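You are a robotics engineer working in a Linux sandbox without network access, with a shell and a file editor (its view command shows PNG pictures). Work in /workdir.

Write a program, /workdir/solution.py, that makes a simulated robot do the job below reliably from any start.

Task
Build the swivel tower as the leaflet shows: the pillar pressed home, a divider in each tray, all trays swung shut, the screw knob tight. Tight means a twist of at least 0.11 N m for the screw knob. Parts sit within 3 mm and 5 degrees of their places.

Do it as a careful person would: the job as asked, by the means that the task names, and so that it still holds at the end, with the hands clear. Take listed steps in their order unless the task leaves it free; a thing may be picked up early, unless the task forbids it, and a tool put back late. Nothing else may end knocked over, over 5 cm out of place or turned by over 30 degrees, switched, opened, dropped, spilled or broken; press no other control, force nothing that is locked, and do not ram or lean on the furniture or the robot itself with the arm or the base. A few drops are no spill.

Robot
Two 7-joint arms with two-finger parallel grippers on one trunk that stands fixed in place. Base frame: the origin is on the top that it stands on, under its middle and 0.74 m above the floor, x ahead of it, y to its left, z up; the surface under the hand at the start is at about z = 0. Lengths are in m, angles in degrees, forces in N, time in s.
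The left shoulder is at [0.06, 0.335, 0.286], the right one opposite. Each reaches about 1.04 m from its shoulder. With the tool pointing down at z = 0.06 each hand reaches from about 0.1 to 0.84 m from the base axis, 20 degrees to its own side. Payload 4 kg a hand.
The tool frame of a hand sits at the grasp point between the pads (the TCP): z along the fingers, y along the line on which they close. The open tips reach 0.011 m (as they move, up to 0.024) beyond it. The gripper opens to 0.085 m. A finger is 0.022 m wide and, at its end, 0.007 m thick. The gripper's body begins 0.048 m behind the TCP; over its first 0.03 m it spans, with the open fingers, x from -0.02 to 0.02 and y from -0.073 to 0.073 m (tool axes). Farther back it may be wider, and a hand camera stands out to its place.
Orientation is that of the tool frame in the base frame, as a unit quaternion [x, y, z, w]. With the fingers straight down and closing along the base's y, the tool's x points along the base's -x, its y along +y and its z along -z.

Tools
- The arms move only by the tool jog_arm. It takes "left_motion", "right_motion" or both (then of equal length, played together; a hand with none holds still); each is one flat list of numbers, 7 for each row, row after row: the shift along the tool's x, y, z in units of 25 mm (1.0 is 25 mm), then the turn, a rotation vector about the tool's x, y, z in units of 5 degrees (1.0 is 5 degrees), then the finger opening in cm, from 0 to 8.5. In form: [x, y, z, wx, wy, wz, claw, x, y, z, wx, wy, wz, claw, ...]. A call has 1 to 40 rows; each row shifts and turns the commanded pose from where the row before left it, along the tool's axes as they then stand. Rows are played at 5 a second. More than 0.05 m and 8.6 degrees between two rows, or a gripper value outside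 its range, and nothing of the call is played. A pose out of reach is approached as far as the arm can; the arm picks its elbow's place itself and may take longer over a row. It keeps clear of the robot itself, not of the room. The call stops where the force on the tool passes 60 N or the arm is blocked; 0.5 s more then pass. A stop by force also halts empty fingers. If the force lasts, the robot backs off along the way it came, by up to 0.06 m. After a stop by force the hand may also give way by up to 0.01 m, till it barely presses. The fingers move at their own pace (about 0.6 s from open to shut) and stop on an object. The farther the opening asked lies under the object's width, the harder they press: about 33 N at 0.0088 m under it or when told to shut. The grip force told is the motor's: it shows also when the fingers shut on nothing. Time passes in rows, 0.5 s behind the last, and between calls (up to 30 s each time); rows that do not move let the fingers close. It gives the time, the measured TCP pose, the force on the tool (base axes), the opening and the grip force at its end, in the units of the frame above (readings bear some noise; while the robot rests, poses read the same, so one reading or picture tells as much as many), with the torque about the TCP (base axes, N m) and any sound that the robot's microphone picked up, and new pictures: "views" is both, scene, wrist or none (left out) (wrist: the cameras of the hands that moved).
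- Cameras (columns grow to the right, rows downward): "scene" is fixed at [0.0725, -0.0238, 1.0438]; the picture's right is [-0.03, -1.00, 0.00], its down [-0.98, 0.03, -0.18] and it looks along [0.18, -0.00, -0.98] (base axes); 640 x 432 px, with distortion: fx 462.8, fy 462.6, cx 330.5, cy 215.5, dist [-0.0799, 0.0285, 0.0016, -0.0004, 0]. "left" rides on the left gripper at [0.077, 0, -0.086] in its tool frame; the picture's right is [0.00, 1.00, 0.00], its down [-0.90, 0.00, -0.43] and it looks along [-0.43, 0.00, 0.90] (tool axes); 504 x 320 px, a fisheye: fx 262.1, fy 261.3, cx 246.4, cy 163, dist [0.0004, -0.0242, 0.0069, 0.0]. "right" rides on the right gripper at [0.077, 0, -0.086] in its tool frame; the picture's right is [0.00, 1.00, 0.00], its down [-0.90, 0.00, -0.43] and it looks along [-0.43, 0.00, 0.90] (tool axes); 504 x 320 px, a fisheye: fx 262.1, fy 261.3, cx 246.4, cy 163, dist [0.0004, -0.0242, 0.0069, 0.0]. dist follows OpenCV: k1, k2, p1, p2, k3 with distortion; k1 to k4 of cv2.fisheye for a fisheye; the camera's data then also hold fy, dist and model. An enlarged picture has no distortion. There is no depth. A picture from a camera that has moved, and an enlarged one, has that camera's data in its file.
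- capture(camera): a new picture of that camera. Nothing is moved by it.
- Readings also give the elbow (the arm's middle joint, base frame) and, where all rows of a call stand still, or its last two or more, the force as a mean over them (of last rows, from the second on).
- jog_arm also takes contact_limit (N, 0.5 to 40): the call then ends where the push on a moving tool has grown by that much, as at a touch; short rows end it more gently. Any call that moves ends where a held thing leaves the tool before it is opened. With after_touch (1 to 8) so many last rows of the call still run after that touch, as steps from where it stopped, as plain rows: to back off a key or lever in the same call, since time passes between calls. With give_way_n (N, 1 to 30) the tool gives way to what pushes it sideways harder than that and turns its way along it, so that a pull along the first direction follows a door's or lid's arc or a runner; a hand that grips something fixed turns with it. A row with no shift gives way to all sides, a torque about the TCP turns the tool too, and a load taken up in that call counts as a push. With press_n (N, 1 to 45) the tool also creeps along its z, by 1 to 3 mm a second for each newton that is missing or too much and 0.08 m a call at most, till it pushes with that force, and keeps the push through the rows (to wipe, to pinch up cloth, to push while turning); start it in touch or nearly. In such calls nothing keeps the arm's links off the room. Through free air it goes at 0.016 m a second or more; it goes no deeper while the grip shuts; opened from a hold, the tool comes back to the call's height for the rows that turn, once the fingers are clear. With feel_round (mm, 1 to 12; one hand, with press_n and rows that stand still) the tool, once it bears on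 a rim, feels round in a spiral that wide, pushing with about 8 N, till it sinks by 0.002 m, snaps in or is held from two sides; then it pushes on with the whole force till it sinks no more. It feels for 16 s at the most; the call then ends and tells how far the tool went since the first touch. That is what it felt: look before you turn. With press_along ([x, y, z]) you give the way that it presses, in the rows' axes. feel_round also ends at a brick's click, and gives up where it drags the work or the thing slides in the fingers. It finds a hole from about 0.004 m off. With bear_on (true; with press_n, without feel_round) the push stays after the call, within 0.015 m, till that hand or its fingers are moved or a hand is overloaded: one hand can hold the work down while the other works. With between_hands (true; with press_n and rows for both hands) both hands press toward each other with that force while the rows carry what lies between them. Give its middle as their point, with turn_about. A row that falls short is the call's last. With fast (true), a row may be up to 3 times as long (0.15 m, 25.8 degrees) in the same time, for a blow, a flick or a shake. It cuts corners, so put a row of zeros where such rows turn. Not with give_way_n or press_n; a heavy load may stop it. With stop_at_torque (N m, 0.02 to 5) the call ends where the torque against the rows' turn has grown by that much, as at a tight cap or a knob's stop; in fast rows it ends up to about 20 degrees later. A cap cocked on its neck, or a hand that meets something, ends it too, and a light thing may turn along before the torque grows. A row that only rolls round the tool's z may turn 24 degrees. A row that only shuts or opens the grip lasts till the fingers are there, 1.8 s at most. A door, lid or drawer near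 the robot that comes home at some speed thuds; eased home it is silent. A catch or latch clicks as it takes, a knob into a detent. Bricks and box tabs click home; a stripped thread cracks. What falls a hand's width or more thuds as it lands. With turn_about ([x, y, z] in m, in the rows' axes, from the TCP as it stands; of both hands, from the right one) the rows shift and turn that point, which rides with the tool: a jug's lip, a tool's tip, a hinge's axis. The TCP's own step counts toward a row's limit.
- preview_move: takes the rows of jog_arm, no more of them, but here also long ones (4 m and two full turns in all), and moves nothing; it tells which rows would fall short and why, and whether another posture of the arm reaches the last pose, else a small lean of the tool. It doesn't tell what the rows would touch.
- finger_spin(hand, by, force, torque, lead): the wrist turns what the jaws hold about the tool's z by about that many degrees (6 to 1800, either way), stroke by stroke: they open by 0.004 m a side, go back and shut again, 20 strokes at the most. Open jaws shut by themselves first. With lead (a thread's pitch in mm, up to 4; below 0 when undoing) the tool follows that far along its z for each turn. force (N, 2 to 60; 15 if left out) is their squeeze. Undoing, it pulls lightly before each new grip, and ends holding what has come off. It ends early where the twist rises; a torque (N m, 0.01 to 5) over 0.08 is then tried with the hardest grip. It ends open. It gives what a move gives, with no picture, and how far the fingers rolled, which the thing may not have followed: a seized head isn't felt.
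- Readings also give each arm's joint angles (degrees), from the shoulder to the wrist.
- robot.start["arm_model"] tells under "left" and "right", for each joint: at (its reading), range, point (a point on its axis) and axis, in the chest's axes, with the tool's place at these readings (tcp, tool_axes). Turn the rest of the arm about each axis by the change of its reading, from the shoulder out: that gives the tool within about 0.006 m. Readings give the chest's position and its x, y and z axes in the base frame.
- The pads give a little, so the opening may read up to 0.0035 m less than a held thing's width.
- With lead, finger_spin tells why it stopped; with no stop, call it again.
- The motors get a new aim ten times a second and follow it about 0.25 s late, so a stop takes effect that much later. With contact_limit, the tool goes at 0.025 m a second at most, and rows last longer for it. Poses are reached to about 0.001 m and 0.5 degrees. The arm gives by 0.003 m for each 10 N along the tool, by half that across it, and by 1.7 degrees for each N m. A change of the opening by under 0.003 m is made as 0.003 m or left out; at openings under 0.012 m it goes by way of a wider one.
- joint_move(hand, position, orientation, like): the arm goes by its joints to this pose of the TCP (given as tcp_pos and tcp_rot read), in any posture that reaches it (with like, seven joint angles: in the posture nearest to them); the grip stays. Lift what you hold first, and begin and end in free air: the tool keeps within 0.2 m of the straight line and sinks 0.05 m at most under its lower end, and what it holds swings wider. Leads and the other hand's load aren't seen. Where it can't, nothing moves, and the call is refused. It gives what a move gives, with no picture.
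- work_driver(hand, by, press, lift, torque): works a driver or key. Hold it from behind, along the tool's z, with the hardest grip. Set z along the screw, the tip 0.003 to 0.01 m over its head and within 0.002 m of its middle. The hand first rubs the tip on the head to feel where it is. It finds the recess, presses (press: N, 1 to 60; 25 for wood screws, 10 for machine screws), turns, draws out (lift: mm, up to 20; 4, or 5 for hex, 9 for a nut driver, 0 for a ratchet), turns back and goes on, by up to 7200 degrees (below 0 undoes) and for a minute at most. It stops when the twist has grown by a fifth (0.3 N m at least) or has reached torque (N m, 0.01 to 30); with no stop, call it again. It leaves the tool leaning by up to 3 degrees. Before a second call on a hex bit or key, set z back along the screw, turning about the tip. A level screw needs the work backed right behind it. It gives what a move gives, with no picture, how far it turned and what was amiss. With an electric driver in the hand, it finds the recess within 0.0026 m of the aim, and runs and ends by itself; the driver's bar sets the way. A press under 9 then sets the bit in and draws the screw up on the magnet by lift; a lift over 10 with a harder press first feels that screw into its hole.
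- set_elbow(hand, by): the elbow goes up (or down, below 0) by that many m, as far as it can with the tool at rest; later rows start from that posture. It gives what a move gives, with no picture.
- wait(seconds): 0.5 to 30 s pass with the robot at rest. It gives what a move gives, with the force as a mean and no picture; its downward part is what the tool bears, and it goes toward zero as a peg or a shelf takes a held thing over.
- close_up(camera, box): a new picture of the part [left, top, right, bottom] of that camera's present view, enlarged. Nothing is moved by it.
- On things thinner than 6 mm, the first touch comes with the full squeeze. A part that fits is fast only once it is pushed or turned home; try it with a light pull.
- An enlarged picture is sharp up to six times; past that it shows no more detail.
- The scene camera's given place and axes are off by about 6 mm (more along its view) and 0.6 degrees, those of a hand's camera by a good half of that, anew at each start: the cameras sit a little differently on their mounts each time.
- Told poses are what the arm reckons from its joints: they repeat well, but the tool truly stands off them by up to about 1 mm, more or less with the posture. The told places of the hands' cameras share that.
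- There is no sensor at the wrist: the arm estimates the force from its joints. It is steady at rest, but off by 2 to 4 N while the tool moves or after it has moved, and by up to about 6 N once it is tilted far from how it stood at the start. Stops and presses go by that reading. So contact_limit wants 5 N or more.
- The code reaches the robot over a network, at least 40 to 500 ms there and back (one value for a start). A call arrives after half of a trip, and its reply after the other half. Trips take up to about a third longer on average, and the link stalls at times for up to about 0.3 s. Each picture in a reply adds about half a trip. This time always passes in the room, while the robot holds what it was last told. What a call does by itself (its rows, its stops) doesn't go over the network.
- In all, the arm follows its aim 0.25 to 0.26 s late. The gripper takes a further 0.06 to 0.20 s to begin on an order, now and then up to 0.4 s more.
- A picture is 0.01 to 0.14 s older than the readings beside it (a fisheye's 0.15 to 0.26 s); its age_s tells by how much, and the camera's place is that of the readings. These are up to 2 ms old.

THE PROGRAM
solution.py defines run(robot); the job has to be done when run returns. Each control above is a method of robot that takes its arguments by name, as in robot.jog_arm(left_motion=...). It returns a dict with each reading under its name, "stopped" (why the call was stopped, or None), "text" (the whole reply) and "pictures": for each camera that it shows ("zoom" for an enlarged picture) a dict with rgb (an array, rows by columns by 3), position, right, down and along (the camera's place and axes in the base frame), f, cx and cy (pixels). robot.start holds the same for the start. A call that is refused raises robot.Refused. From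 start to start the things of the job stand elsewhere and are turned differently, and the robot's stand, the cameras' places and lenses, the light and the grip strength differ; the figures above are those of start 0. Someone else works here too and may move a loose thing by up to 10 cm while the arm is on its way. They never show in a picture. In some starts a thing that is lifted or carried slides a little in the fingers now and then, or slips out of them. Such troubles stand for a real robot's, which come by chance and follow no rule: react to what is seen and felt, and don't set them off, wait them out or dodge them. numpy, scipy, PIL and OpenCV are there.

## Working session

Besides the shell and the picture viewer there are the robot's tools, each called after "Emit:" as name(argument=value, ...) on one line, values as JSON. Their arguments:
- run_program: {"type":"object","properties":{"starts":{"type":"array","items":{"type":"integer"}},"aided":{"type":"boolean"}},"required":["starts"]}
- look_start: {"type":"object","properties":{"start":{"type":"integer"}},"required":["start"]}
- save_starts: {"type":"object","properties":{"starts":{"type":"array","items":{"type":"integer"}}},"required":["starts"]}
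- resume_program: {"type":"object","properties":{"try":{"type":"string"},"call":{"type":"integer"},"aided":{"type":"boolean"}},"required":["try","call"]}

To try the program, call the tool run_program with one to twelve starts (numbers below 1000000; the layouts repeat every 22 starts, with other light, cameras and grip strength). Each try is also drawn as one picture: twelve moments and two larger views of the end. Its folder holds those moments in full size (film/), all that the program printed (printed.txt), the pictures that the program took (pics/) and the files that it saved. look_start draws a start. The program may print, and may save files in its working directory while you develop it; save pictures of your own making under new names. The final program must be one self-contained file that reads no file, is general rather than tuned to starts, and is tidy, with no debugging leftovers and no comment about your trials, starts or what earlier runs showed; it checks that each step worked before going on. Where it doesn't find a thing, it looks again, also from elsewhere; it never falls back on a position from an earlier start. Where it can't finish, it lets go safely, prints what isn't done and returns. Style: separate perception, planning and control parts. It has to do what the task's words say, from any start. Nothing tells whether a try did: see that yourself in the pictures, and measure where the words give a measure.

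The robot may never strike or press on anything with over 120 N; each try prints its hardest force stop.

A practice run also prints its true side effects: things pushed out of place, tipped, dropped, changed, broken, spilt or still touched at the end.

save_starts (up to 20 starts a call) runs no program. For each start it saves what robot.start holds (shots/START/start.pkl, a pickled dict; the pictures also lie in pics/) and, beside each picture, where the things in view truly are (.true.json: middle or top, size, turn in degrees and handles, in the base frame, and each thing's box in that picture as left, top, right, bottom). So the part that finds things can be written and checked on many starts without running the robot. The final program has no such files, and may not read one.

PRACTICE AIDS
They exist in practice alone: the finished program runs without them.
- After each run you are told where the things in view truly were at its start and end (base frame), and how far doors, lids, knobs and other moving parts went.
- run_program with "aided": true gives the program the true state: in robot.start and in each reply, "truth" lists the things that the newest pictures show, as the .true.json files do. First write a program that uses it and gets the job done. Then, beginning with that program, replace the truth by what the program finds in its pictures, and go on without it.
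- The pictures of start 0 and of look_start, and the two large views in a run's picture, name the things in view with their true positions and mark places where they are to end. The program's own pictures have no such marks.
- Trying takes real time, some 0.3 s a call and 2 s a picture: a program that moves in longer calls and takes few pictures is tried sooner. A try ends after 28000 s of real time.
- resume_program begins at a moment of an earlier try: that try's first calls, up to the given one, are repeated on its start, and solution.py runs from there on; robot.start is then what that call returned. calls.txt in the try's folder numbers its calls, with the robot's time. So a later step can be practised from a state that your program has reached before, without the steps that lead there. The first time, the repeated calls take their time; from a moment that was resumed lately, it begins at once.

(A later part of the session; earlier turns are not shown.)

```bash
cd /workdir; sed -n 470,920p src/30_perception.py
```

```text
        shape = assembly([Body(STAND, shift()), Body(PILLAR, shift(z=STAND_TOP))])
        return best_of([self.settle(shape, pose, 8)
                        for pose in self.plan(6).peaks(STAND_OUTLINE, range(0, 90, 10), 8)], 0.35)

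    def board(self, near):
        """The leaflet, which may stand some way to either side of a pose."""
        boards = [Body(BOARD, near @ shift(y=y * MM), shift(0.06)) for y in range(-84, 85, 7)]
        for board in boards:
            search(board, self.views, (9, 6, 0, 0, 0, 2.4), ticks=7)
            refine([board], self.views, (5, 5, 1, 0.3, 0.3, 2), doubts=(2, 1.2, 0.7))
        return best_of([(evidence(board, self.views, []), board) for board in boards], 5)

    def knob(self):
        found = []
        for pose in self.plan(15).peaks(arc(14, 15, spacing=2), [0], 10):
            score, body = self.settle(KNOB, pose, 0)
            hue, saturation = hue_of(body, self.views, arc(10, 19, spacing=2))
            if has_colour("knob", hue, saturation):
                found.append((score * np.exp(-(wrap(hue - 5) / 24) ** 4), body))
        return best_of(found, 0.3)


class Heap:
    """The edges that some views show at all heights of a region, to find a fallen part in."""
    CELL, LEVEL, LEVELS, BORDER, WAYS = 2 * Plan.CELL, 8 * MM, 24, 20, 8

    def __init__(self, views, region, solids):
        self.views, self.solids, self.corner = views, solids, np.r_[region[0], 0]
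        fields = [Plan(views, level * self.LEVEL, region, solids).field
                  for level in range(self.LEVELS)]
        self.edges = []    # for each direction, the strength of the edges by level, y and x
        for angle in np.arange(self.WAYS) * 2 * np.pi / self.WAYS:
            along = np.float32([np.cos(angle), np.sin(angle)])
            maps = np.clip([cv2.dilate(field @ along, None)[::2, ::2] for field in fields], 0, 1)
            self.edges.append(np.pad(np.int16(255 * maps), ((0, 0), *[[self.BORDER] * 2] * 2)))

    @staticmethod
    def attitudes(looks):
        """Poses on the table that bring each side of a part to the top."""
        for tilt in range(36, 91, 18) if looks.spin == 180 else range(0, 181, 18):
            count = max(1, 2 * round(looks.spin * np.sin(np.radians(tilt)) / 40))
            for spin in np.arange(count) * looks.spin / count:
                pose = turn_y(tilt) @ turn_z(spin) @ inv(looks.shape.middle())
                yield shift(z=-place(pose, looks.shape.skin())[:, 2].min()) @ pose

    def peaks(self, looks, attitude, top, wanted):
        """The best scores and poses of a part in one attitude that rests no higher than `top`."""
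        eye = place(inv(attitude), (0, 0, 0.4))
        samples = looks.shape.samples(eye)
        samples = samples[~np.any([s.hides(eye, samples[:, :3]) for s in looks.shape.solids], 0)
                          & (abs(samples[:, 3:6] @ attitude[2, :3]) < 0.8)]
        count = min(len(samples), 48)
        samples = np.vstack([samples[np.arange(count) * len(samples) // count], *looks.voids])
        points, along = place(attitude, samples[:, :3]), samples[:, 3:6] @ attitude[:3, :3].T
        levels = np.rint(points[:, 2] / self.LEVEL).astype(int).clip(0)
        yaws = np.linspace(0, 360, int(900 * norm(points[:, :2], axis=1).max()), endpoint=False)
        size = np.array(self.edges[0].shape) - [levels.max(), 2 * self.BORDER, 2 * self.BORDER]
        size[0] = min(size[0], top / self.LEVEL + 2)
        scores = np.zeros((len(yaws), *size), np.int16)
        for score, yaw in zip(scores, yaws):
            cells = np.rint(place(turn_z(yaw), points) / self.CELL).astype(int) + self.BORDER
            ways = (np.arctan2(along[:, 1], along[:, 0]) / np.pi + yaw / 180) * self.WAYS
            for k, ((x, y, _), z, way) in enumerate(zip(cells, levels, ways)):
                edges = self.edges[round(way) % self.WAYS]
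                edges = edges[z:z + size[0], y:y + size[1], x:x + size[2]]
                score += edges if k < count else -edges
        best = scores.max((0, 1))
        for y, x in summits(best, 7, wanted):
            yaw, z = np.unravel_index(scores[..., y, x].argmax(), scores.shape[:2])
            spot = self.corner + [x * self.CELL, y * self.CELL, z * self.LEVEL]
            yield best[y, x] / count, shift(*spot) @ turn_z(yaws[yaw]) @ attitude

    def guesses(self, name, looks, top):
        """The poses near which a part may lie, the likeliest first."""
        attitudes = list(self.attitudes(looks))
        peaks = [peak for pose in attitudes
                 for peak in self.peaks(looks, pose, top, max(5, 400 // len(attitudes)))]
        bodies = (Body(looks.shape, pose) for _, pose in sorted(peaks, key=SCORE, reverse=True))
        poses = (body.pose for body in bodies if rests(body, self.solids, 10 * MM)
                 and shows_colour(name, body, looks, self.views, self.solids))
        return list(itertools.islice(poses, 40))


def flute_peaks(views, region, height):
    """The poses of upright dividers whose flutes some views may show near a height, best first."""
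    xs, ys = (np.arange(*span, MM) for span in np.transpose(region))
    points = np.dstack([*np.meshgrid(xs, ys), np.full((len(ys), len(xs)), height)])
    shades = [np.log(view.read(view.project(points)[0])[..., :3].mean(2) + 15) for view in views]
    kernel, yaws, scores = np.zeros((75, 75)), np.arange(0, 180, 2.5), []
    kernel[38], kernel[36] = np.outer((1, -1), flute(np.arange(-37, 38)))
    for yaw in yaws:
        turned = cv2.warpAffine(kernel, cv2.getRotationMatrix2D((37, 37), -yaw, 1), (75, 75))
        scores.append(sum(cv2.dilate(cv2.filter2D(shade, -1, turned - turned.mean()),
                                     np.ones((7, 7))) for shade in shades))
    scores = np.array(scores)
    return [shift(xs[x], ys[y], height - 0.02) @ turn_z(yaws[scores[:, y, x].argmax()])
            for y, x in summits(scores.max(0), 9, 2000)]


def in_line(pose, other):
    """Whether two dividers stand in one line, so that their flutes may be the same one."""
    ends = abs(place(inv(other) @ pose, [(-0.03, 0, 0.02), (0.03, 0, 0.02)]) - [0, 0, 0.02])
    return ends[:, 1].max() < 6 * MM and ends[:, 0].min() < 0.04 and ends[:, 2].max() < 0.015


def crossing(eyes, points):
    """The point nearest to the sight lines from some eyes through some points."""
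    rays = unit(points - eyes)
    across = np.eye(3) - rays[:, :, None] * rays[:, None]
    return np.linalg.solve(across.sum(0), np.einsum("nij,nj->i", across, eyes))


def locate_flute(pose, views, solids):
    """Places a divider by its flute in two or more views; gives the contrast and the pose."""
    def fitted(pose, span=(4, 6, 0, 0, 0, 4)):
        dividers = [Body(DIVIDER, pose) for _ in views]
        contrasts = [fit_divider(*pair, solids, span) for pair in zip(dividers, views)]
        return np.array(contrasts), dividers

    top = shift(z=0.02)
    pitched = (fitted(pose @ top @ turn_y(pitch) @ inv(top)) for pitch in (0, 15, -15, 27, -27))
    contrasts, dividers = max(pitched, key=lambda fit: fit[0].sum())
    count_crests(dividers, views)
    contrasts, dividers = fitted(dividers[contrasts.argmax()].pose, (3, 6, 0, 0, 0, 2.4))
    count_crests(dividers, views)
    plain = contrasts > 0.6 * contrasts.max()
    if plain.sum() < 2:
        return 0.0, pose
    eyes = np.array([view.pose[:3, 3] for view in views])[plain]
    ends = np.array([place(d.pose @ top, [(-0.037, 0, 0), (0.037, 0, 0)]) for d in dividers])[plain]
    first, last = crossing(eyes, ends[:, 0]), crossing(eyes, ends[:, 1])
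    x, y, z = unit(last - first)
    return contrasts[plain].mean(), (shift(*(first + last) / 2) @ turn([0, 0, np.arctan2(y, x)])
                                     @ turn([0, -np.arcsin(z), 0]) @ inv(top))


def standing_divider(views, region, heights, solids, known):
    """The evidence for the plainest flute, other than those of known dividers, and its pose."""
    found = []
    for height in heights:
        tried = []
        for pose in flute_peaks(views, region, height):
            if (len(tried) < 3 and not any(in_line(pose, other) for other in known + tried)
                    and clearance(place(pose, (0, 0, 0.02)), solids) > -3 * MM):
                tried.append(pose)
        found += [locate_flute(pose, views, solids) for pose in tried]
    return max(((10 * contrast, pose) for contrast, pose in found
                if not any(in_line(pose, other) for other in known)), key=SCORE, default=NOTHING)


def spread(body):
    return np.vstack([solid.surface(5 * MM) for solid in body.solids()])


def rests(body, solids, leeway):
    """Whether a body lies on the table or on some solids, give or take a leeway."""
    points = spread(body)
    lowest = points[:, 2].min()
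    return lowest > -leeway and min(lowest, clearance(points, solids)) < leeway


def shows_colour(name, body, looks, views, solids):
    return has_colour(name, *hue_of(body, views, looks.patches, [*solids, *body.solids()]))


def stands_out(body, views, solids):
    """The share of a white outline along which the inside is clearly the whiter side."""
    found = [np.zeros(1)]
    for trace in traces_of(body, views, solids):
        out = trace.normal * (2 * MM * trace.white * norm(trace.pull, axis=1))[:, None]
        outer, inner = trace.view.read(trace.pixels + [out, -out])[..., 3]
        found.append(inner > 1.12 * outer)
    return np.concatenate(found).mean()


def looks_right(name, body, looks, views, solids):
    """Whether a body has the colour of the named part, and a divider's face stands out white."""
    if looks is LOOKS[DIVIDER] and min(stands_out(body, views, solids),
                                       agreement(body, views, solids, 0.1) + 0.05) < 0.78:
        return False
    return shows_colour(name, body, looks, views, solids)


def evidence(body, views, solids):
    """How surely views show a body: the more of its outline they bear out, the surer."""
    found = np.hstack([0, *(trace.backing()[0] - 0.35 for trace in traces_of(body, views, solids))])
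    return found.sum() / np.sqrt(len(found))


class Scene:
    """Where the things of the job are: loose ones on the table, built ones on the foot."""

    def __init__(self):
        self.foot = None      # the pose of the tower
        self.fixed = {}       # the stand and the rack
        self.loose = {}
        self.built = {}       # with poses in the tower's frame, in the order of building

    def tower(self, but=None, bare=False):
        """The foot with what is built on it, as one body; a bare one shows foot and pillar only."""
        parts = [body for name, body in self.built.items() if name != but]
        layers = [body for body in parts if body.shape in (TRAY, LID) and not bare]
        shown = [Body(FOOT, shift()), *(body for body in parts if body.shape is PILLAR)]
        shown += layers[-1:]
        return Body(assembly(shown, [body for body in parts if body not in shown]), self.foot)

    def track(self, view, solids=(), turns=(0,)):
        """Finds the tower a little off its noted place, perhaps turned round its rod.

        A tray on top is no guide to that, for it may have swung.
        """
        shape, solids = self.tower(bare=bool(self.open_tray())).shape, [*solids, *self.on_table()]

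        def fitted(angle, span=6):
            body = Body(shape, self.foot @ swung(angle))
            return fit_on_table(body, [view], solids, span, 5), body.pose

        score, pose = max(map(fitted, turns), key=SCORE)
        if score < 0.5:
            score, pose = max((score + 0.1, pose), fitted(0, 20), key=SCORE)
        self.foot = levelled(pose)

    def refit(self, views, solids, pivot):
        """Fits the tower closely at a point, then its top tray; tells whether the views agree."""
        base, solids = self.tower(bare=True), solids + self.on_table()
        base.pose, base.pivot = levelled(self.foot), shift(*pivot)
        refine([base], views, (2, 2, 1, 0.25, 0.25, 2), solids, doubts=(1, 0.6, 0.4, 0.25, 0.2))
        self.foot = levelled(base.frame, base.frame[2, 3]) @ inv(base.pivot)
        plain = max(agreement(body, views, solids, 0.1) for body in (base, self.tower())) > 0.38
        if plain and self.open_tray():
            self.fit_swing(self.open_tray(), views, solids)
        return plain

    def fit_swing(self, name, views, solids):
        """Finds how far the top tray stands open: about as noted, unless it shows elsewhere."""
        noted, solids = self.built[name].pose, solids + self.tower(name).solids()

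        def fitted(angle):
            tray = Body(TRAY, self.foot @ swung(angle, noted[2, 3]), ROD)
            search(tray, views, (0, 0, 0, 0, 0, 6), solids, ticks=25)
            refine([tray], views[-1:], (0.7, 0.7, 0.5, 0, 0, 2), solids)
            return agreement(tray, views, solids, 0.2), tray.pose

        score, pose = fitted(yaw_of(noted))
        if score < 0.45:
            score, pose = max((0.6, pose), *map(fitted, range(3, 44, 10)), key=SCORE)
        self.built[name].pose = levelled(inv(self.foot) @ pose, noted[2, 3])

    def seat(self, step):
        """Where a part belongs; a divider goes where its tray has swung to."""
        if step.kind.shape is DIVIDER:
            return self.foot @ self.built[self.open_tray()].pose @ shift(z=TRAY_FLOOR)
        return self.foot @ step.seat

    def on_table(self, but=None):
        """The solids of all that is not in the tower."""
        bodies = [body for name, body in {**self.fixed, **self.loose}.items() if name != but]
        return [solid for body in bodies for solid in body.solids()]

    def solids(self, but=None):
        return self.on_table(but) + ([] if self.foot is None else self.tower(but).solids())

    def calibrate(self, views):
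        """Gives some views from one place a mount of their own, fitted to the known things."""
        mount = replace(views[0].mount)
        for view in views:
            view.mount = mount
        bodies = [Body(body.shape, body.pose) for body in
                  (self.tower(), *self.fixed.values(), *self.loose.values())
                  if body.shape is not DIVIDER]
        refine(bodies, views, (2, 2, 0, 0, 0, 2), mounts=[mount], doubts=(2, 1.2, 0.7, 0.4))

    def strays(self, name, shape, views, solids, near, reach, poses=()):
        """How some close views show a part lying within `reach` of a place, the surest way first.

        To bear out poses that were guessed before, the views must show it more plainly.
        """
        self.calibrate(views)
        region, solids = [near[:2, 3] - reach, near[:2, 3] + reach], solids + self.solids()
        top = max(body.pose[2, 3] for body in (Body(FOOT, shift(z=FOOT_TOP)),
                                               *self.built.values())) + TRAY_HEIGHT
        known = [body.pose for body in self.loose.values() if body.shape is shape]
        guesses = Heap(views, region, solids).guesses(name, LOOKS[shape], top)
        found = [fit_stray(name, shape, [*poses, *guesses], views, solids, known)]
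        if shape is DIVIDER:
            by_tower = apart(near, self.foot) < reach + 0.05
            heights = [0.027, *[top + 2 * MM, top + 17 * MM] * bool(by_tower)]
            found.append(standing_divider(views, region, heights, solids, known))
        return [tidied(Body(shape, pose)) for score, pose in sorted(found, key=SCORE, reverse=True)
                if score >= (3 if poses else 1.5)]

    def open_tray(self):
        """The name of the top tray, unless there is none or the lid is on it."""
        layers = [name for name, body in self.built.items() if body.shape in (TRAY, LID)]
        return layers[-1] if layers and layers[-1] in TRAY_HUES else None

    def set_rack(self, rack, names):
        """Notes the rack, with its y toward the stand, and the named dividers in its slots."""
        toward = place(inv(rack.pose), self.fixed["stand"].pose[:3, 3])
        rack.pose = rack.pose @ turn_z(0 if toward[1] > 0 else 180)
        self.fixed["rack"] = rack
        for slot, name in zip(SLOTS, names):
            self.loose[name] = Body(DIVIDER, rack.pose @ slot)

    def pass_over(self, name):
        """Leaves a divider till last, as all are alike; tells whether another took its turn."""
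        names = [name] + [other for other, body in self.loose.items()
                          if other != name and body.shape is self.loose[name].shape is DIVIDER]
        bodies = [self.loose[other] for other in names]
        self.loose.update(zip(names, bodies[1:] + bodies[:1]))
        return len(names) > 1

    def bench(self):
        """The frame of the work place: at the stand, and turned like the rack."""
        return shift(*self.fixed["stand"].pose[:3, 3]) @ turn_z(yaw_of(self.fixed["rack"].pose))


def calibrate_on_pads(pictures, eye, mount, gap):
    """Pins a hand camera's mount by where its pictures show the pads; `eye` is its told pose."""
    views = [View(picture, mount) for picture in pictures]
    for view in views:
        view.told = eye
    pads = Body(pad_outline(gap), shift())
    search(pads, views, (13, 13, 13, 0, 0, 0), ticks=27)
    refine([pads], views, (3, 3, 3, 0.3, 0.3, 0.3))
    if agreement(pads, views) > 0.5:
        mount.pin(inv(eye)[:3, 3], pads.pose[:3, 3] @ eye[:3, :3])


def fit_on_table(body, views, solids, span=6, turning=4):
    """Fits a body that stands level within `span` mm of its pose; gives the views' agreement."""
    search(body, views, (span, span, 0, 0, 0, turning), solids, ticks=13)
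    refine([body], views, (3, 3, 0.5, 0.2, 0.2, turning), solids)
    return agreement(body, views, solids, 0.12)


def fit_turnable(body, views, solids):
    """Fits a tray or the lid: first its middle, then its turn."""
    fit_on_table(body, views, solids, 7, 0)
    ears = body.shape.marks()
    turned = [Body(ears, body.pose @ turn_z(angle)) for angle in (0, -12, 12, -24, 24)]
    best = max(turned, key=lambda guess: fit_on_table(guess, views, solids, 0, 7))
    body.pose = body.pose @ turn_z(yaw_of(inv(body.pose) @ best.pose))
    refine([body], views, (3, 3, 0.5, 0.2, 0.2, 4), solids)
    return min(agreement(body, views, solids, 0.12),
               agreement(Body(ears, body.pose), views, solids, 0.12) + 0.1)


def fit_in_tower(body, views, solids):
    """Fits a part that may sit a little high, askew or turned on the tower."""
    turning, tipping = 8 * (body.shape in (TRAY, LID)), 2 * (body.shape is not KNOB)
    search(body, views, (3, 3, 3, 0, 0, turning), solids, ticks=7)
    refine([body], views, (2, 2, 1.5, tipping, tipping, turning), solids,
           doubts=(1.5, 1, 0.7, 0.4, 0.25))
    return agreement(body, views, solids, 0.1)


def fit_divider(body, view, solids, span):
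    """Fits a divider within `span` (mm and degrees) of its pose; gives its flute's contrast."""
    start, coarse = body.frame, np.array([1, 0.6, 1, 1, 2, 0.8])
    likely = in_metres((3, 6, 1.5, 1, 1.5, 3))
    for span, ticks in ((span, coarse), (np.minimum(span, coarse), coarse / 4)):
        axes = [np.linspace(-s, s, 2 * int(np.ceil(s / tick)) + 1) for s, tick in zip(span, ticks)]
        steps = in_metres(list(itertools.product(*axes)))
        contrast = flute_contrast(body, view, solids, steps)
        far = np.log1p(((steps + step_between(start, body.frame)) / likely) ** 2).sum(1)
        best = np.argmax((contrast + 0.01) * (1 - 0.05 * far))
        body.step(steps[best])
    return contrast[best]


def fit_in_hand(body, view):
    """Fits a part whose pivot lies between the pads, where it may have slid and swung."""
    if body.shape is DIVIDER:
        view = View(view.picture, view.mount)    # the top edge shows between the fingers
        return fit_divider(body, view, [], (6, 2.4, 4, 0, 10, 0)) > 0.14
    across, along = (0, 2.4, 0, 3, 0, 3), (5, 0, 3, 0, 9, 0)
    orders, freedom = ([], [across, along], [along, across], [along]), (2, 0.8, 1.5, 1.5, 2.5, 2)
    if body.shape is KNOB:
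        orders, freedom = ([(4, 2.4, 0, 0, 0, 0)],), (2, 0.8, 0.2, 0, 0, 0)
    guesses = [Body(body.shape, body.pose, body.pivot) for _ in orders]
    for guess, order in zip(guesses, orders):
        for span in order:
            search(guess, [view], span, ticks=17)
        for doubts in ((2, 1.5, 1.0, 0.6), (1.0, 0.7, 0.5, 0.3, 0.2)):
            if body.shape in (TRAY, LID):
                marks = Body(body.shape.marks(), guess.pose)
                search(marks, [view], (0, 0, 0, 0, 0, 7), ticks=29)
                guess.pose = marks.pose
            refine([guess], [view], freedom, doubts=doubts)
    body.pose = max(guesses, key=lambda guess: agreement(guess, [view], [], 0.08)).pose
    return agreement(body, [view], [], 0.08) > 0.4


def has_fallen(pose):
    return tilt_of(pose) > 2


def fit_stray(name, shape, poses, views, solids, known):
    """The evidence for a part, other than the known ones, near one of some poses, and its pose."""
    looks, middle = LOOKS[shape], shape.middle()
    tipping = np.degrees(9 * MM / np.ptp(shape.skin(), axis=0).max())

    def fitted(pose):
        body = Body(looks.shape, pose, middle)
        search(body, views, (6, 6, 6, 0, 0, 0), solids, ticks=7)
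        search(body, views, (2, 2, 2, tipping, tipping, 0), solids, ticks=5)
        refine([body], views, (5, 5, 5, 10, 10, 10), solids, doubts=(2, 1.4, 1, 0.7, 0.4, 0.3))
        plain = (all(norm((body.frame - other @ middle)[:3, 3]) > 6 * MM for other in known)
                 and rests(body, solids, 6 * MM) and looks_right(name, body, looks, views, solids))
        score = evidence(body, views, solids) + 0.3 * body.pose[2, 2]    # if in doubt, upright
        return score if plain else -np.inf, body.pose

    found, places = sorted(map(fitted, poses), key=SCORE, reverse=True), []
    for _, pose in list(found):
        if len(places) < 3 and all(apart(pose @ middle, other) > 0.012 for other in places):
            places.append(pose @ middle)
            found += [fitted(pose @ twin) for twin in looks.twins]
    score, pose = max(found, key=SCORE, default=NOTHING)
    return (score, settled(Body(shape, pose), solids)) if score > 0 else NOTHING


def fit_fallen(name, body, view, solids):
    """Moves a part that lies anyhow a little over the table; tells whether a view shows it."""
    looks, middle = LOOKS[body.shape], (body.pose @ body.shape.middle())[:3, 3]
    guess = Body(looks.shape, body.pose, inv(body.pose) @ shift(*middle))
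    search(guess, [view], (4, 4, 0, 0, 0, 3), solids, ticks=9)
    refine([guess], [view], (3, 3, 0.5, 1, 1, 3), solids, doubts=(1.4, 1, 0.7, 0.5, 0.3))
    body.pose = guess.pose
    return agreement(guess, [view], solids, 0.1) > 0.45 and looks_right(name, guess, looks, [view], solids)


def settled(body, solids):
    """The pose of a body, moved a little up or down till it just touches what it lies on."""
    points = spread(body)

    def loss(rise):
        moved = points + [0, 0, rise]
        return abs(min(moved[:, 2].min(), clearance(moved, solids))) + 0.1 * abs(rise)

    return shift(z=min(np.linspace(-2.5, 2.5, 21) * MM, key=loss)) @ body.pose


def tidied(body):
    """A found part, set level if it nearly is; a round one is turned so that its y lies level."""
    pose = body.pose
    if tilt_of(pose) < 5:
        pose = levelled(pose, pose[2, 3] * (pose[2, 3] > 3 * MM))
    elif LOOKS[body.shape].spin == 0:
        pose = pose @ turn([0, 0, np.arctan2(pose[2, 1], pose[2, 0])])
    return Body(body.shape, pose)
```

```bash
cd /workdir; sed -n 1,400p src/60_job.py
```

```text
# ======================================================================================
# The job
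# ======================================================================================

@dataclass
class Hold:
    """A part in a hand."""
    arm: Arm
    shape: Shape
    grip: Grip          # as it was planned
    tool: np.ndarray    # the tool's pose in the part's frame, as last measured
    failures: int = 0

    @property
    def body(self):
        return Body(self.shape, self.arm.pose @ inv(self.tool))


class Job:
    """Works through the leaflet, looking before and checking after each step."""
    ATTEMPTS = 20
    CARRY = STUD_TOP + 25 * MM    # above this height a part is clear of the tower
    SETTLE = 4.5 * MM             # fingers may meet what a part lies on this far above their goal
    SKIM = 2.5 * MM               # a tray swings freely if the hand stays this far above its goal
    THREAD_ANGLE = 360 * (THREAD_START - THREAD_END) / THREAD_PITCH
    DITHER = ((0, 0), (0, 0), (0, 0), (1, 0), (-1, 0), (0, 1), (0, -1))    # mm, fit after fit

    def __init__(self, robot):
        self.robot, self.steps = robot, leaflet()
        self.arms = {side: Arm(robot, side) for side in ("left", "right")}
        self.planner = Planner({side: arm.chain for side, arm in self.arms.items()})
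        self.scene, self.hold, self.working = Scene(), None, None
        self.step, self.dither, self.chosen = self.steps[0], None, None
        self.troubles = (Trouble, robot.Refused, np.linalg.LinAlgError, cv2.error)
        self.last_seen, self.pressed, self.screwed = {}, False, 0.0

    def run(self):
        try:
            self.survey()
            for step in self.steps:
                self.persist(step, self.add)
            self.persist(self.steps[-1], self.tighten)
            print("The tower is built.")
        except Exception as error:    # whatever it is, the hands must let go safely
            missing = [step.name for step in self.steps if step.name not in self.scene.built]
            print(f"Stopped: {error!r}. Not done: {', '.join([*missing, 'tightening'])}.")
        self.withdraw()

    def persist(self, step, action):
        """Tries an action until it works, backing off after each failure."""
        self.step, self.dither = step, itertools.cycle(self.DITHER)
        self.planner.shunned, self.planner.blamed = [], []
        for _ in range(self.ATTEMPTS):
            try:
                return action(step)
            except self.troubles as trouble:
                print(f"{step.name}: {trouble}")
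                self.planner.blamed.append(self.chosen)
            with contextlib.suppress(*self.troubles):
                self.back_off(step)
        raise Defeat(f"the {step.name} would not go into its place")

    def add(self, step):
        """Adds a part to the tower."""
        if self.hold and (self.hold.failures > 1 or self.hold.grip not in step.kind.grips):
            self.put_away(step)
        if not self.hold:
            self.fetch(step)
        if self.hold:
            self.fit(step, self.align(step) @ spot_at(*next(self.dither), 0))
            if not self.look_at_seat(step):
                raise Trouble("it is not seen in its place")
        if step.name not in self.scene.built:
            raise Trouble("it does not sit right")

    # Finding things -------------------------------------------------------------------

    def survey(self):
        """Looks over the bench with both hands, and learns how their cameras sit."""
        arms = list(self.arms.values())
        views = [arm.view(arm.lens) for arm in arms]
        paths, way = {}, {arm: np.copysign(1, arm.chain.roll(arm.pose)) for arm in arms}
        for arm in arms:
            out = np.array([0.31, arm.pose[1, 3]]) - arm.chain.shoulder[:2]
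            out[0] = max(out[0], np.sqrt(max(0.3 ** 2 - out[1] ** 2, 0)))
            spot = arm.chain.upright([*arm.chain.shoulder[:2] + out, 0.37], 120 * way[arm])
            paths[arm] = glide(arm.aim, spot)
        for _ in range(3):
            follow_together(self.robot, paths)
            views += [arm.glance() for arm in arms]
            paths = {arm: [arm.aim @ turn_z(-way[arm] * angle) for angle in range(20, 121, 20)]
                     for arm in arms}
        for arm in arms:
            pictures = [view.picture for view in views if view.mount is arm.mount]
            calibrate_on_pads(pictures, arm.eye, arm.mount, arm.gap)
        sides = [view.pose[1, 3] for view in views]
        region, mounts = [(-0.06, min(sides) - 0.25), (0.72, max(sides) + 0.35)], [a.mount for a in arms]
        refine(Finder(views, region).rims(), views, (6, 6, 0, 0, 0, 0), mounts=mounts,
               doubts=(3, 2, 1.2, 0.7, 0.4))
        finder, scene = Finder(views, region), self.scene
        middle = shift(0.35, np.mean(sides))
        found = {name: finder.find(name) or self.look_for(name, middle)
                 for name in ("foot", "pillar", "rack")}
        scene.foot, stand = found["foot"].pose, found["pillar"].pose
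        scene.fixed["stand"] = Body(STAND, stand)
        scene.loose["pillar"] = Body(PILLAR, stand @ shift(z=STAND_TOP))
        scene.set_rack(found["rack"], [s.name for s in self.steps if s.kind is DIVIDER_KIND])
        self.planner.set_bench(scene.bench(), finder.board(scene.bench() @ BOARD_AT))
        for step in self.steps:
            self.last_seen[step.name] = middle
            body = step.name not in scene.loose and finder.find(step.name)
            if body:
                scene.loose[step.name] = body

    def recognise(self, name, views, near, reach):
        """A thing that some views show within `reach` of a place, or None."""
        solids = self.scene.solids(name) if name != "foot" else self.scene.on_table()
        region = [near[:2, 3] - reach - 0.07, near[:2, 3] + reach + 0.07]
        finder = Finder(views, region, solids + self.load())
        if name == "foot" and self.scene.foot is not None:
            shapes = [self.scene.tower(bare=bare).shape for bare in (False, True)]
            return finder.foot(shapes, [levelled(self.scene.foot)])
        return finder.find(name)

    def look_round(self, spot, points=None):
        """Views from above a place with the hand rolled three ways; of some points, close ones."""
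        point = self.planner.vantage(spot)
        arms = [self.hold.arm] if self.hold else self.arms.values()
        arm = min(arms, key=lambda arm: arm.chain.strain(arm.chain.upright(point, 0))
                  + 0.5 * (arm is not self.working))
        way, views = np.copysign(1, arm.chain.roll(arm.pose)), []
        for roll in (110, 0, -110):
            route = self.route(arm, arm.chain.upright(point, way * roll))
            if route:
                self.take(arm, route)
                views.append(arm.glance() if points is None else arm.close_up(points, 20))
        return views

    def look_for(self, name, near):
        """Looks for the foot, the stand or the rack."""
        for spot in lookouts(near, 0.25)[:12]:
            views = self.look_round(spot)
            body = views and self.recognise(name, views, spot, 0.22)
            if body:
                return body
        raise Defeat(f"the {name} is nowhere to be seen")

    def search(self, step):
        """Finds a part however it lies, starting where it was last seen."""
        name, shape, scene = step.name, step.kind.shape, self.scene

        def strays(spot, points, reach, *poses):
            views = self.look_round(spot, points)
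            if len(views) < 2:
                return []
            return scene.strays(name, shape, views, self.planner.bench, spot, reach, poses)

        if (self.working and apart(self.working.pose, scene.seat(step)) < 0.06
                and apart(self.last_seen[name], scene.seat(step)) < 0.015
                and self.look_at_seat(step)):
            return
        for spot in lookouts(self.last_seen[name], 0.16)[:40]:
            for guess in strays(spot, place(spot, arc(125, 20)[:, :3]), 0.12):
                for body in strays(guess.pose @ shape.middle(), guess.skin(), 0.08, guess.pose):
                    return self.note(step, body)
        raise Defeat(f"the {name} is nowhere to be seen")

    def note(self, step, body):
        """Notes a part as built if it sits in its place, and else as loose.

        A tray may be left ajar, for it is shut by its divider.  A divider needs its tray shut:
        closely at first, and after some failures as far as the task asks.
        """
        scene, seat = self.scene, self.scene.foot @ step.seat
        off = min((inv(seat @ turn_z(angle)) @ body.pose for angle in step.kind.turns),
                  key=lambda off: abs(yaw_of(off)))
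        ajar = (step.kind is DIVIDER_KIND and yaw_of(scene.built[scene.open_tray()].pose)
                > min(1.5 + 0.4 * len(self.planner.blamed), 2.7))
        if (self.pressed and norm(off[:3, 3]) < step.kind.leeway and tilt_of(off) < 3.5
                and abs(yaw_of(off)) < 8 and not ajar):
            angle = yaw_of(off) if step.kind is TRAY_KIND else 0
            scene.built[step.name] = Body(body.shape, swung(angle) @ step.seat)
            scene.loose.pop(step.name, None)
        else:
            scene.loose[step.name] = body
            if has_fallen(body.pose) and apart(body.pose, scene.foot) > 0.14:
                scene.pass_over(step.name)    # there will be more room round it later

    def look_again(self, arm, step):
        """Finds a part anew from just above it; tells whether it is about where it was."""
        name, before = step.name, self.scene.loose.pop(step.name)
        self.last_seen[name] = before.pose
        body, solids = Body(before.shape, before.pose), self.scene.solids()
        view = arm.close_up(before.skin(), 25)
        if (step.kind is DIVIDER_KIND and tilt_of(body.pose) < 45
                and fit_divider(body, view, solids, (4, 9, 0, 0, 0, 2.4)) > 0.25):
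            there = True
            count_crests([body], [view])
        elif has_fallen(before.pose) or step.kind is DIVIDER_KIND:
            body.pose = before.pose
            there = has_fallen(before.pose) and fit_fallen(name, body, view, solids)
        elif step.kind.turns == ANY_TURN:
            there = fit_on_table(body, [view], solids, 7, 0) > 0.5
        else:
            there = fit_turnable(body, [view], solids) > 0.6
        if not there:
            movable = step.kind in (TRAY_KIND, LID_KIND, KNOB_KIND) and not has_fallen(before.pose)
            body = movable and self.recognise(name, [arm.glance()], before.pose, 0.11)
        if body:
            self.scene.loose[name] = body
        return there and norm(rotation_vector(inv(before.pose) @ body.pose)) < np.radians(8)

    # Getting about --------------------------------------------------------------------

    def load(self):
        """The solids of the part that is held."""
        return self.hold.body.solids() if self.hold else []

    def postures(self):
        return {side: (arm.joints, arm.aim) for side, arm in self.arms.items()}

    def obstacles(self, arm):
        """The things on the table, and the other hand if that holds a part."""
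        if self.hold and self.hold.arm is not arm:
            return self.scene.solids() + self.load() + hand_at(self.hold.arm.pose, self.hold.arm.gap)
        return self.scene.solids()

    def route(self, arm, pose, dip=0.0):
        hold = self.hold
        load = place(inv(hold.tool), hold.shape.skin()) if hold and hold.arm is arm else ()
        return self.planner.route(arm.side, arm.joints, arm.aim, pose, self.obstacles(arm), load, dip)

    def take(self, arm, route):
        self.make_room(arm, route.balls, 0.02)
        self.working = arm
        arm.take(route)

    def travel(self, arm, *poses, dip=0.0):
        """Goes to the first of some poses to which there is a free way."""
        route = next(filter(None, (self.route(arm, pose, dip) for pose in poses)), None)
        if route is None:
            raise Trouble(f"the {arm.side} arm has no free way")
        self.take(arm, route)

    def make_room(self, arm, balls, margin):
        """Moves the other arm away if it is idle and near the room that this one needs."""
        other = self.arms[opposite(arm.side)]
        if ball_gap(balls, other.balls()) < margin:
            idle = not (self.hold and self.hold.arm is other)
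            route = idle and self.planner.parking(other.side, other.joints, other.aim,
                                                  self.obstacles(other), balls, arm.balls())
            if route:
                other.take(route)
            elif ball_gap(balls, other.balls()) < 0:
                raise Trouble(f"the {other.side} arm cannot get out of the way")

    def watch(self, arm, pose, body):
        """Goes to the pose near a given one from which the camera sees the most of a body."""
        load = [solid.moved(inv(arm.pose)) for solid in self.load()]
        site = Site(pose, self.scene.solids(), 0)

        def loss(spot):
            camera = arm.camera(spot)
            eye = place(inv(body.pose), camera.pose[:3, 3])
            points = place(body.pose, body.shape.samples(eye)[:, :3])
            seen = camera.visible(points, body.solids() + [solid.moved(spot) for solid in load])
            return (apart(spot, pose) - seen.mean()
                    + 0.05 * min(self.planner.effort(arm.side, site, spot, arm.gap), 20))

        back, aside = (unit(pose[:3, k] * [-1, -1, 0]) for k in (0, 1))
        spots = sorted((shift(*x * back + y * aside) @ pose
                        for x in (0, 0.035, 0.07) for y in (0, 0.04, -0.04)), key=loss)
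        self.travel(arm, *spots[:3], pose)

    # Fetching a part ------------------------------------------------------------------

    def seat_site(self, step):
        return Site(self.scene.seat(step), self.scene.solids(step.name), step.lift)

    def plan(self, step):
        """How to take a part, and whether it can go straight to its seat in that grip."""
        kind, planner, arms, seat = step.kind, self.planner, self.postures(), self.seat_site(step)
        pose = self.scene.loose[step.name].pose
        source = Site(shift(z=self.SETTLE * has_fallen(pose)) @ pose, seat.things, planner.HOVER)
        fitting = [] if kind is KNOB_KIND and has_fallen(pose) else kind.grips
        direct = planner.transfer(kind, source, seat, arms, planner.picks(source, arms, fitting))
        if direct and (direct.cost < 4 or kind in (PILLAR_KIND, DIVIDER_KIND)):
            return direct, True
        picks = planner.picks(source, arms, kind.grips + kind.spare)
        cost, first = planner.relay(kind, source, planner.stops(kind, seat.things, seat, arms), arms,
                                    [pick for pick in picks if pick.grip.lean < 60])
        if direct and direct.cost < cost + 1:
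            return direct, True
        first = first or planner.transfer(kind, source, None, arms, picks)
        if first is None:
            if not self.scene.pass_over(step.name):
                del self.scene.loose[step.name]
                self.last_seen[step.name] = pose
            raise Trouble("no hand can get at it")
        return first, False

    def fetch(self, step):
        """Takes a part in a grip that suits its seat, unless it turns out to sit there."""
        for _ in range(6):
            if step.name not in self.scene.loose:
                self.search(step)
            if step.name in self.scene.built:
                return
            transfer, direct = self.plan(step)
            arm, grip, self.chosen = self.arms[transfer.side], transfer.grip, transfer.side
            self.make_room(arm, transfer.balls, 0.09)
            arm.claw = grip.opening
            low = self.scene.loose[step.name].pose @ grip.pose
            self.travel(arm, shift(z=self.planner.HOVER) @ low, dip=self.planner.HOVER)
            if self.look_again(arm, step):
                self.pick_up(arm, step, grip)
                if direct:
                    return
                self.put_away(step)
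        raise Trouble("it keeps getting away")

    def close_on(self, arm, body, grip, way):
        """Closes a hand on a part, coming in against a direction; gives the hold."""
        goal = body.pose @ grip.pose
        arm.move(shift(*0.022 * way) @ goal)
        if arm.reach(goal) and norm((arm.pose - goal)[:3, 3]) > self.SETTLE:
            self.planner.shunned.append(goal)
            raise Trouble("the fingers met something on their way")
        arm.set_jaws(0)
        if not arm.holds(grip):
            self.planner.shunned.append(goal)
            raise Trouble(f"the fingers closed to {arm.gap / MM:.1f} mm")
        return Hold(arm, body.shape, grip, inv(body.pose) @ arm.aim)

    def pick_up(self, arm, step, grip):
        body = self.scene.loose[step.name]
        self.hold = self.close_on(arm, body, grip, way_out(body.pose @ grip.pose))
        del self.scene.loose[step.name]
        on_tower = apart(body.pose, self.scene.foot) < 0.06
        arm.reach(shift(z=max(0.016, on_tower * (step.entry - body.pose[2, 3]))) @ arm.aim)
        arm.rise(0.03)
        self.check_hold()

    def check_hold(self):
        if not self.hold.arm.holds(self.hold.grip):
            raise Trouble("it is not held as it should be")

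    def measure_hold(self, step, *points):
        """Looks closely at the held part; gives its pose, or None, and the view."""
        hold = self.hold
        shape = hold.shape if hold.grip in step.kind.grips else LOOKS[hold.shape].shape
        pivot = hold.tool @ shift(z=finger_reach(hold.grip.width) - 5 * MM)
        body = Body(shape, hold.body.pose, pivot)
        view = hold.arm.close_up(np.vstack([body.skin(), *points]))
        return body.pose if fit_in_hand(body, view) else None, view

    def update_hold(self, step):
        """Notes how the held part sits in the fingers now, if that shows; gives that grip."""
        hold, pose = self.hold, self.measure_hold(step)[0]
        if pose is not None:
            hold.tool = inv(pose) @ hold.arm.pose
        return replace(hold.grip, pose=hold.tool)

    def put_away(self, step, passes=3):
        """Stands the held part on the table, if need be after passing it from hand to hand.

        Where that cannot be done, the part is laid down as it is.
        """
        kind, planner, things = step.kind, self.planner, self.scene.solids()
        stops = planner.stops(kind, things, self.seat_site(step), self.postures())
        while True:
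            side, grip = self.hold.arm.side, self.update_hold(step)
            poses = planner.landings(kind, side, grip, stops)[:10]
            way = (not poses and passes > 0 and self.hold.failures < 3
                   and planner.handover(kind, side, grip, stops, self.postures(), things))
            if not way:
                return self.set_down(step, poses + planner.layings(kind, side, grip, things))
            self.hand_over(step, way)
            passes -= 1

    def hand_over(self, step, way):
        """Passes the held part to the other hand."""
        hold, giver, taker = self.hold, self.hold.arm, self.arms[way.side]
        back = shift(z=-self.planner.STANDOFF)
        self.travel(giver, way.target @ hold.tool)
        taker.claw = way.grip.opening
        self.travel(taker, way.target @ way.grip.pose @ back)
        self.update_hold(step)
        try:
            self.hold = self.close_on(taker, hold.body, way.grip, -taker.aim[:3, 2])
        finally:
            idle, grip = (taker, way.grip) if self.hold is hold else (giver, hold.grip)
            idle.set_jaws(grip.opening)
            idle.move(idle.aim @ back, 0.02)
        self.check_hold()
        self.make_room(taker, taker.balls(), 0.12)

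    def set_down(self, step, poses):
```

```bash
cd /workdir; sed -n 400,710p src/60_job.py
```

```text
    def set_down(self, step, poses):
        """Puts the held part down at the first of some poses to which there is a free way."""
        hold, arm = self.hold, self.hold.arm
        self.travel(arm, *(shift(z=0.03) @ pose @ hold.tool for pose in poses), dip=0.03)
        pose = shift(z=-0.03) @ arm.aim @ inv(hold.tool)
        arm.reach(shift(z=-MM) @ pose @ hold.tool, 4 * MM)
        self.release(step)
        self.scene.loose[step.name] = tidied(Body(hold.shape, pose))

    def release(self, step):
        hold = self.hold
        self.last_seen[step.name], self.hold = hold.body.pose, None
        hold.arm.set_jaws(hold.grip.width + 9 * MM)
        hold.arm.rise(0.03, 0.01)

    # Fitting a part -------------------------------------------------------------------

    def over_seat(self, step):
        """The tool's pose with the held part on its seat, turned as is easiest."""
        arm, site = self.hold.arm, self.seat_site(step)
        poses = [site.pose @ turn_z(angle) @ self.hold.tool for angle in step.kind.turns]
        roll, weight = (-75, 1 / 60) if step.kind is KNOB_KIND else (arm.chain.roll(arm.aim), 1 / 600)
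        efforts = [self.planner.effort(arm.side, site, pose, self.hold.grip.opening)
                   + weight * abs(arm.chain.roll(pose) - roll) for pose in poses]
        if min(efforts) == np.inf:
            self.put_away(step)
            raise Trouble("its place is out of reach with this grip")
        return poses[int(np.argmin(efforts))]

    def sight_tower(self, step):
        """Brings the held part above the tower and finds the tower there; gives the view."""
        arm, scene = self.hold.arm, self.scene
        for _ in range(3):
            high = shift(z=self.CARRY - step.seat[2, 3]) @ self.over_seat(step)
            self.watch(arm, high, scene.tower())
            self.check_hold()
            view, noted = arm.glance(), scene.foot
            view.cover += self.load()
            scene.track(view)
            if scene.refit([view], [], (0, 0, 0.05)):
                return view
            scene.foot = noted
            moved = self.recognise("foot", [view], noted, 0.11) or self.look_for("foot", noted)
            scene.foot = levelled(moved.pose)
        raise Trouble("the tower is not plainly seen")

    def has_tipped(self, step):
        """Whether the held part has been tipped by what it met, unless the pillar hides it."""
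        hold, pillar = self.hold, Body(PILLAR, self.scene.foot @ self.steps[0].seat)
        eye, body = hold.arm.camera(hold.arm.pose).pose[:3, 3], hold.body
        if np.any([solid.hides(eye, body.skin()) for solid in pillar.solids()], 0).mean() > 0.3:
            return False
        pose = self.measure_hold(step)[0]
        return pose is None or tilt_of(inv(body.pose) @ pose) > 3

    def align(self, step):
        """Measures the held part against the tower; gives the tool's pose that seats it."""
        hold, arm, scene = self.hold, self.hold.arm, self.scene
        overview = self.sight_tower(step)
        seat = self.over_seat(step)
        spin = inv(scene.seat(step)) @ seat @ inv(hold.tool)
        self.travel(arm, shift(z=step.lift + 3 * MM) @ seat, dip=step.lift + 3 * MM)
        pose, view = self.measure_hold(step, place(scene.seat(step), (0, 0, step.lift - 0.015)))
        if pose is None:
            raise Trouble("it is not plainly seen in the hand")
        hold.tool = inv(pose) @ arm.pose
        view.cover += self.load()
        scene.refit([overview, view], [], (*step.seat[:2, 3], step.entry))
        return scene.seat(step) @ spin @ hold.tool

    def fit(self, step, seat):
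        """Brings the held part to its seat; `seat` is the tool's pose there."""
        {PILLAR_KIND: self.press_pillar, TRAY_KIND: self.thread_tray, LID_KIND: self.lower_lid,
         DIVIDER_KIND: self.slot_divider, KNOB_KIND: self.start_knob}[step.kind](step, seat)

    @staticmethod
    def poise(arm, pose):
        """Holds the tool as exactly as can be at a pose in free air."""
        arm.move(pose)
        if norm(arm.aim[:3, 3] - pose[:3, 3]) > 0.3 * MM:
            arm.move(pose)

    def short_of(self, seat):
        """How far the tool stands above a pose."""
        return self.hold.arm.pose[2, 3] - seat[2, 3]

    def press_pillar(self, step, seat):
        arm = self.hold.arm
        self.poise(arm, shift(z=step.lift - 3 * MM) @ seat)
        arm.heard = ""
        arm.reach(shift(z=-MM) @ seat, 3 * MM)
        if self.short_of(seat) > 6 * MM:
            arm.press(20, 1, feel_round=4)
        for force in (26, 36):
            if "snap" not in arm.heard and self.short_of(seat) < 6 * MM:
                arm.press(force, 2.4)
        if "snap" not in arm.heard and self.short_of(seat) > 0:
            raise Trouble("it did not snap home")
        self.pressed = True
        self.release(step)

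    def thread_tray(self, step, seat):
        """Lowers a tray down the rod, a little open, and swings it shut."""
        arm, frame = self.hold.arm, seat @ inv(self.hold.tool)

        def at(angle, height):
            return frame @ swung(angle, height) @ self.hold.tool

        self.poise(arm, at(5, step.lift - 3 * MM))
        caught = arm.reach(at(5, ROD_SHOULDER - 13 * MM - step.seat[2, 3]), 3 * MM)
        if caught or self.has_tipped(step):
            raise Trouble("its sleeve caught on the rod")
        if arm.reach(at(5, self.SKIM)) and self.short_of(seat) > 2 * self.SKIM:
            raise Trouble("it stuck on the rod")
        arm.feel([*(at(angle, self.SKIM) for angle in (4, 3, 2, 1, 0, 0)), at(0, MM)])
        self.release(step)

    def slot_divider(self, step, seat):
        """Puts a divider in with one end first, and swings its tray shut by it."""
        arm, site = self.hold.arm, self.seat_site(step)
        held = inv(site.pose) @ seat

        def at(x, z, tilt=0):
            return site.pose @ spot_at(x, 0, z) @ turn_y(tilt) @ held

        end = min((-1, 1), key=lambda end: 0.4 * end
                  + self.planner.crowding(at(0, 21, 4 * end), arm.gap, site.things))
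        self.poise(arm, at(-1.8 * end, 27, 4 * end))
        way = [(-1.8, 24, 4), (-1.8, 21, 4), (-1.8, 21, 4), (0.9, 21, 4), (0.9, 21, 4),
               (0.9, 19.5, 2), (0.6, 17, 0), *((0, z, 0) for z in (14, 11, 8, 5, 2.5, 0.5))]
        touched = arm.feel([at(x * end, z, tilt * end) for x, z, tilt in way])
        opened = self.find_grooves(site, held) if touched else 0
        if self.has_tipped(step):
            raise Trouble("it met something above its place")
        shut = self.scene.foot @ swung(-0.5) @ step.seat @ spot_at(-1.3 - 0.9 * opened, 0, 0) @ held
        up, over = (raised(pose, seat[2, 3] + self.SKIM) for pose in (arm.aim, shut))
        arm.feel([up, *glide(up, over, MM, 1), over, shift(z=0.5 * MM) @ shut])
        self.release(step)

    def find_grooves(self, site, held):
        """Tries a divider that stopped in its tray a little turned and aside, till it sinks.

        Gives the angle by which the tray has proved to be farther open than was thought.
        """
        arm, seat = self.hold.arm, site.pose @ held
        if self.short_of(seat) < 16 * MM:
            arm.reach(shift(z=0.5 * MM) @ seat, 2.5 * MM)
        tries, yaw = [(0, 2), (0, -2), (1.2, 0), (-1.2, 0), (0, 3.6)], 0
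        while self.short_of(seat) > 3 * MM:
            if not tries or self.short_of(seat) > 16 * MM:
                raise Trouble("it met something above its place")
            y, yaw = tries.pop(0)
            arm.feel([site.pose @ spot_at(0, y, z) @ turn_z(yaw) @ held
                      for z in (16, 16, 14, 12, 9, 6, 3, 0.5, 0.5)])
        return max(yaw, 0)

    def lower_lid(self, step, seat):
        arm = self.hold.arm
        self.poise(arm, shift(z=step.lift - 3 * MM) @ seat)
        touched = arm.reach(shift(z=-0.5 * MM) @ seat, 2.5 * MM)
        if (touched and self.short_of(seat) > 3 * MM) or self.has_tipped(step):
            raise Trouble("it met something above its place")
        self.release(step)

    def start_knob(self, step, seat):
        """Sets the knob on its thread and gives it a first turn."""
        arm = self.hold.arm
        self.poise(arm, shift(z=step.lift - 3 * MM) @ seat)
        arm.reach(shift(z=-2 * MM) @ seat, 2 * MM)
        if self.short_of(seat) > 1.6 * MM:
            arm.press(8, 1, feel_round=3)
        if self.short_of(seat) > 1.6 * MM:
            raise Trouble("it did not go onto its thread")
        angle = self.roll_range(arm)[1] - arm.chain.roll(arm.pose)
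        self.screwed += angle
        try:
            arm.twist(levelled(arm.pose @ inv(self.hold.tool)), angle, 6)
        finally:
            self.release(step)

    def look_at_seat(self, step):
        """Looks for a part at its seat from the hand above it; tells whether it shows there."""
        arm, scene = self.working, self.scene
        left = yaw_of(inv(scene.seat(step)) @ self.last_seen[step.name])
        spin = turn_z(min(step.kind.turns, key=lambda angle: abs(wrap(angle - left))))
        high = raised(shift(z=0.02) @ arm.aim, self.CARRY + 0.02)
        for roll in (0, 60, -60):
            body = Body(step.kind.shape, scene.seat(step) @ spin)
            if step.name in scene.built or (roll and not self.route(arm, high @ turn_z(roll))):
                continue
            self.watch(arm, high @ turn_z(roll), body)
            view = arm.close_up(np.vstack([body.skin(), scene.tower().skin()]))
            scene.track(view, body.solids(), (0, -8) if step.kind is KNOB_KIND else (0,))
            scene.refit([view], body.solids(), step.seat[:3, 3])
            body.pose, solids = scene.seat(step) @ spin, scene.tower().solids()
            if step.kind is DIVIDER_KIND:
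                there = fit_divider(body, view, solids, (2, 3, 4, 0, 0, 4.8)) > 0.25
            else:
                there = fit_in_tower(body, [view], solids) > 0.45
            if there:
                self.note(step, body)
        return step.name in scene.built or step.name in scene.loose

    # Tightening the knob --------------------------------------------------------------

    def roll_range(self, arm):
        """How far the tool can roll each way over the knob; makes room for that."""
        *ends, balls = self.planner.roll_range(arm.side, arm.joints, arm.aim, TURNING_GRIP.opening,
                                               self.scene.solids("knob"))
        self.make_room(arm, balls, 0.02)
        return ends

    def over_knob(self, arm, axis, roll, height=0.0):
        """The tool's pose round the knob, as far as that has been screwed down."""
        level = max(THREAD_START - THREAD_PITCH * self.screwed / 360, THREAD_END)
        return arm.chain.upright((axis @ shift(z=level + height) @ TURNING_GRIP.pose)[:3, 3], roll)

    def tighten(self, step):
        """Screws the knob down until the tower gives way, or the fingers slip in three grips.

        The hand keeps turning round one axis, so that its strokes do not walk the tower along.
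        """
        if step.name not in self.scene.built:
            self.add(step)
        arm, axis, firm = self.working, levelled(self.scene.foot @ ROD), 0
        arm.claw = TURNING_GRIP.opening
        self.travel(arm, *(self.over_knob(arm, axis, roll, 0.03) for roll in (0, -60, 60)), dip=0.03)
        arm.move(self.over_knob(arm, axis, arm.chain.roll(arm.aim), 6 * MM))
        first, last = self.roll_range(arm)
        while firm < 3:
            if self.screwed > 1.6 * self.THREAD_ANGLE or last - first < 40:
                raise Trouble("it does not get tight")
            if apart(axis, self.scene.foot @ ROD) > 3.5 * MM:
                axis = levelled(self.scene.foot @ ROD)
            arm.roll_to(first)
            self.poise(arm, self.over_knob(arm, axis, first))
            arm.set_jaws(0)
            if arm.gap < 12 * MM:
                del self.scene.built[step.name]
                self.screwed = 0.0
            if not arm.holds(TURNING_GRIP):
                raise Trouble(f"the fingers closed to {arm.gap / MM:.1f} mm")
            sign = self.stroke(arm, last)
            firm = sign and firm + sign
            arm.set_jaws(TURNING_GRIP.width + 12 * MM)
            arm.rise(9 * MM)

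    def stroke(self, arm, last):
        """Turns the knob up to a roll, by small steps near the thread's end.

        The hand presses down with half of what the pads can bear, so that neither the tower nor
        the fingers give way before the twist is well over what is asked for.  Gives 3 if the
        tower turned all the same, and 1 if in a small step the fingers slipped and sank or the
        wrist felt a hard twist, which may have other causes than a tight knob.
        """
        scene, force = self.scene, float(np.clip(0.37 * arm.squeeze, 7, 12))
        arm.press(force, 1.2)
        while (room := last - arm.chain.roll(arm.pose)) > 12:
            to_go = self.THREAD_ANGLE - 50 - self.screwed
            angle, start, noted = min(room, max(to_go, 14)), arm.pose, scene.foot
            stopped = arm.twist(levelled(start), angle, force)
            self.screwed += arm.chain.roll(arm.pose) - arm.chain.roll(start)
            scene.track(arm.glance(), turns=range(0, -33, -8))
            if yaw_of(inv(noted) @ scene.foot) < -3 - angle / 20:
                return 3
            if stopped or start[2, 3] - arm.pose[2, 3] > (1.4 + angle / 120) * MM:
                return int(to_go < 14)
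        return 0

    # When something goes wrong --------------------------------------------------------

    def back_off(self, step):
        """Lifts the working hand clear, with the part if it still has it."""
        hold = self.hold
        arm = hold.arm if hold else self.working
        if arm is None:
            return
        arm.play([arm.aim] * 2)
        if hold and arm.gap > 0.4 * hold.grip.width:
            hold.failures += 1
            height = self.CARRY - hold.body.pose[2, 3]
        else:
            if hold:
                self.last_seen[step.name], self.hold = hold.body.pose, None
            arm.set_jaws(max(arm.claw, arm.gap + 12 * MM if arm.claw == 0 else 0))
            height = min(0.05, self.CARRY + 0.05 - arm.pose[2, 3])
        if height > 0:
            arm.reach(shift(z=min(height, 0.03)) @ arm.aim)
            arm.rise(max(height - 0.03, 0))

    def withdraw(self):
        """Puts down what is held and takes the hands clear."""
        try:
            if self.hold:
                self.put_away(self.step, passes=0)
            for arm in self.arms.values():
                if arm.aim[2, 3] < 0.26:
                    arm.move(raised(arm.aim, 0.26))
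        except self.troubles as trouble:
            print(f"While withdrawing: {trouble}")


def run(robot):
    Job(robot).run()
```

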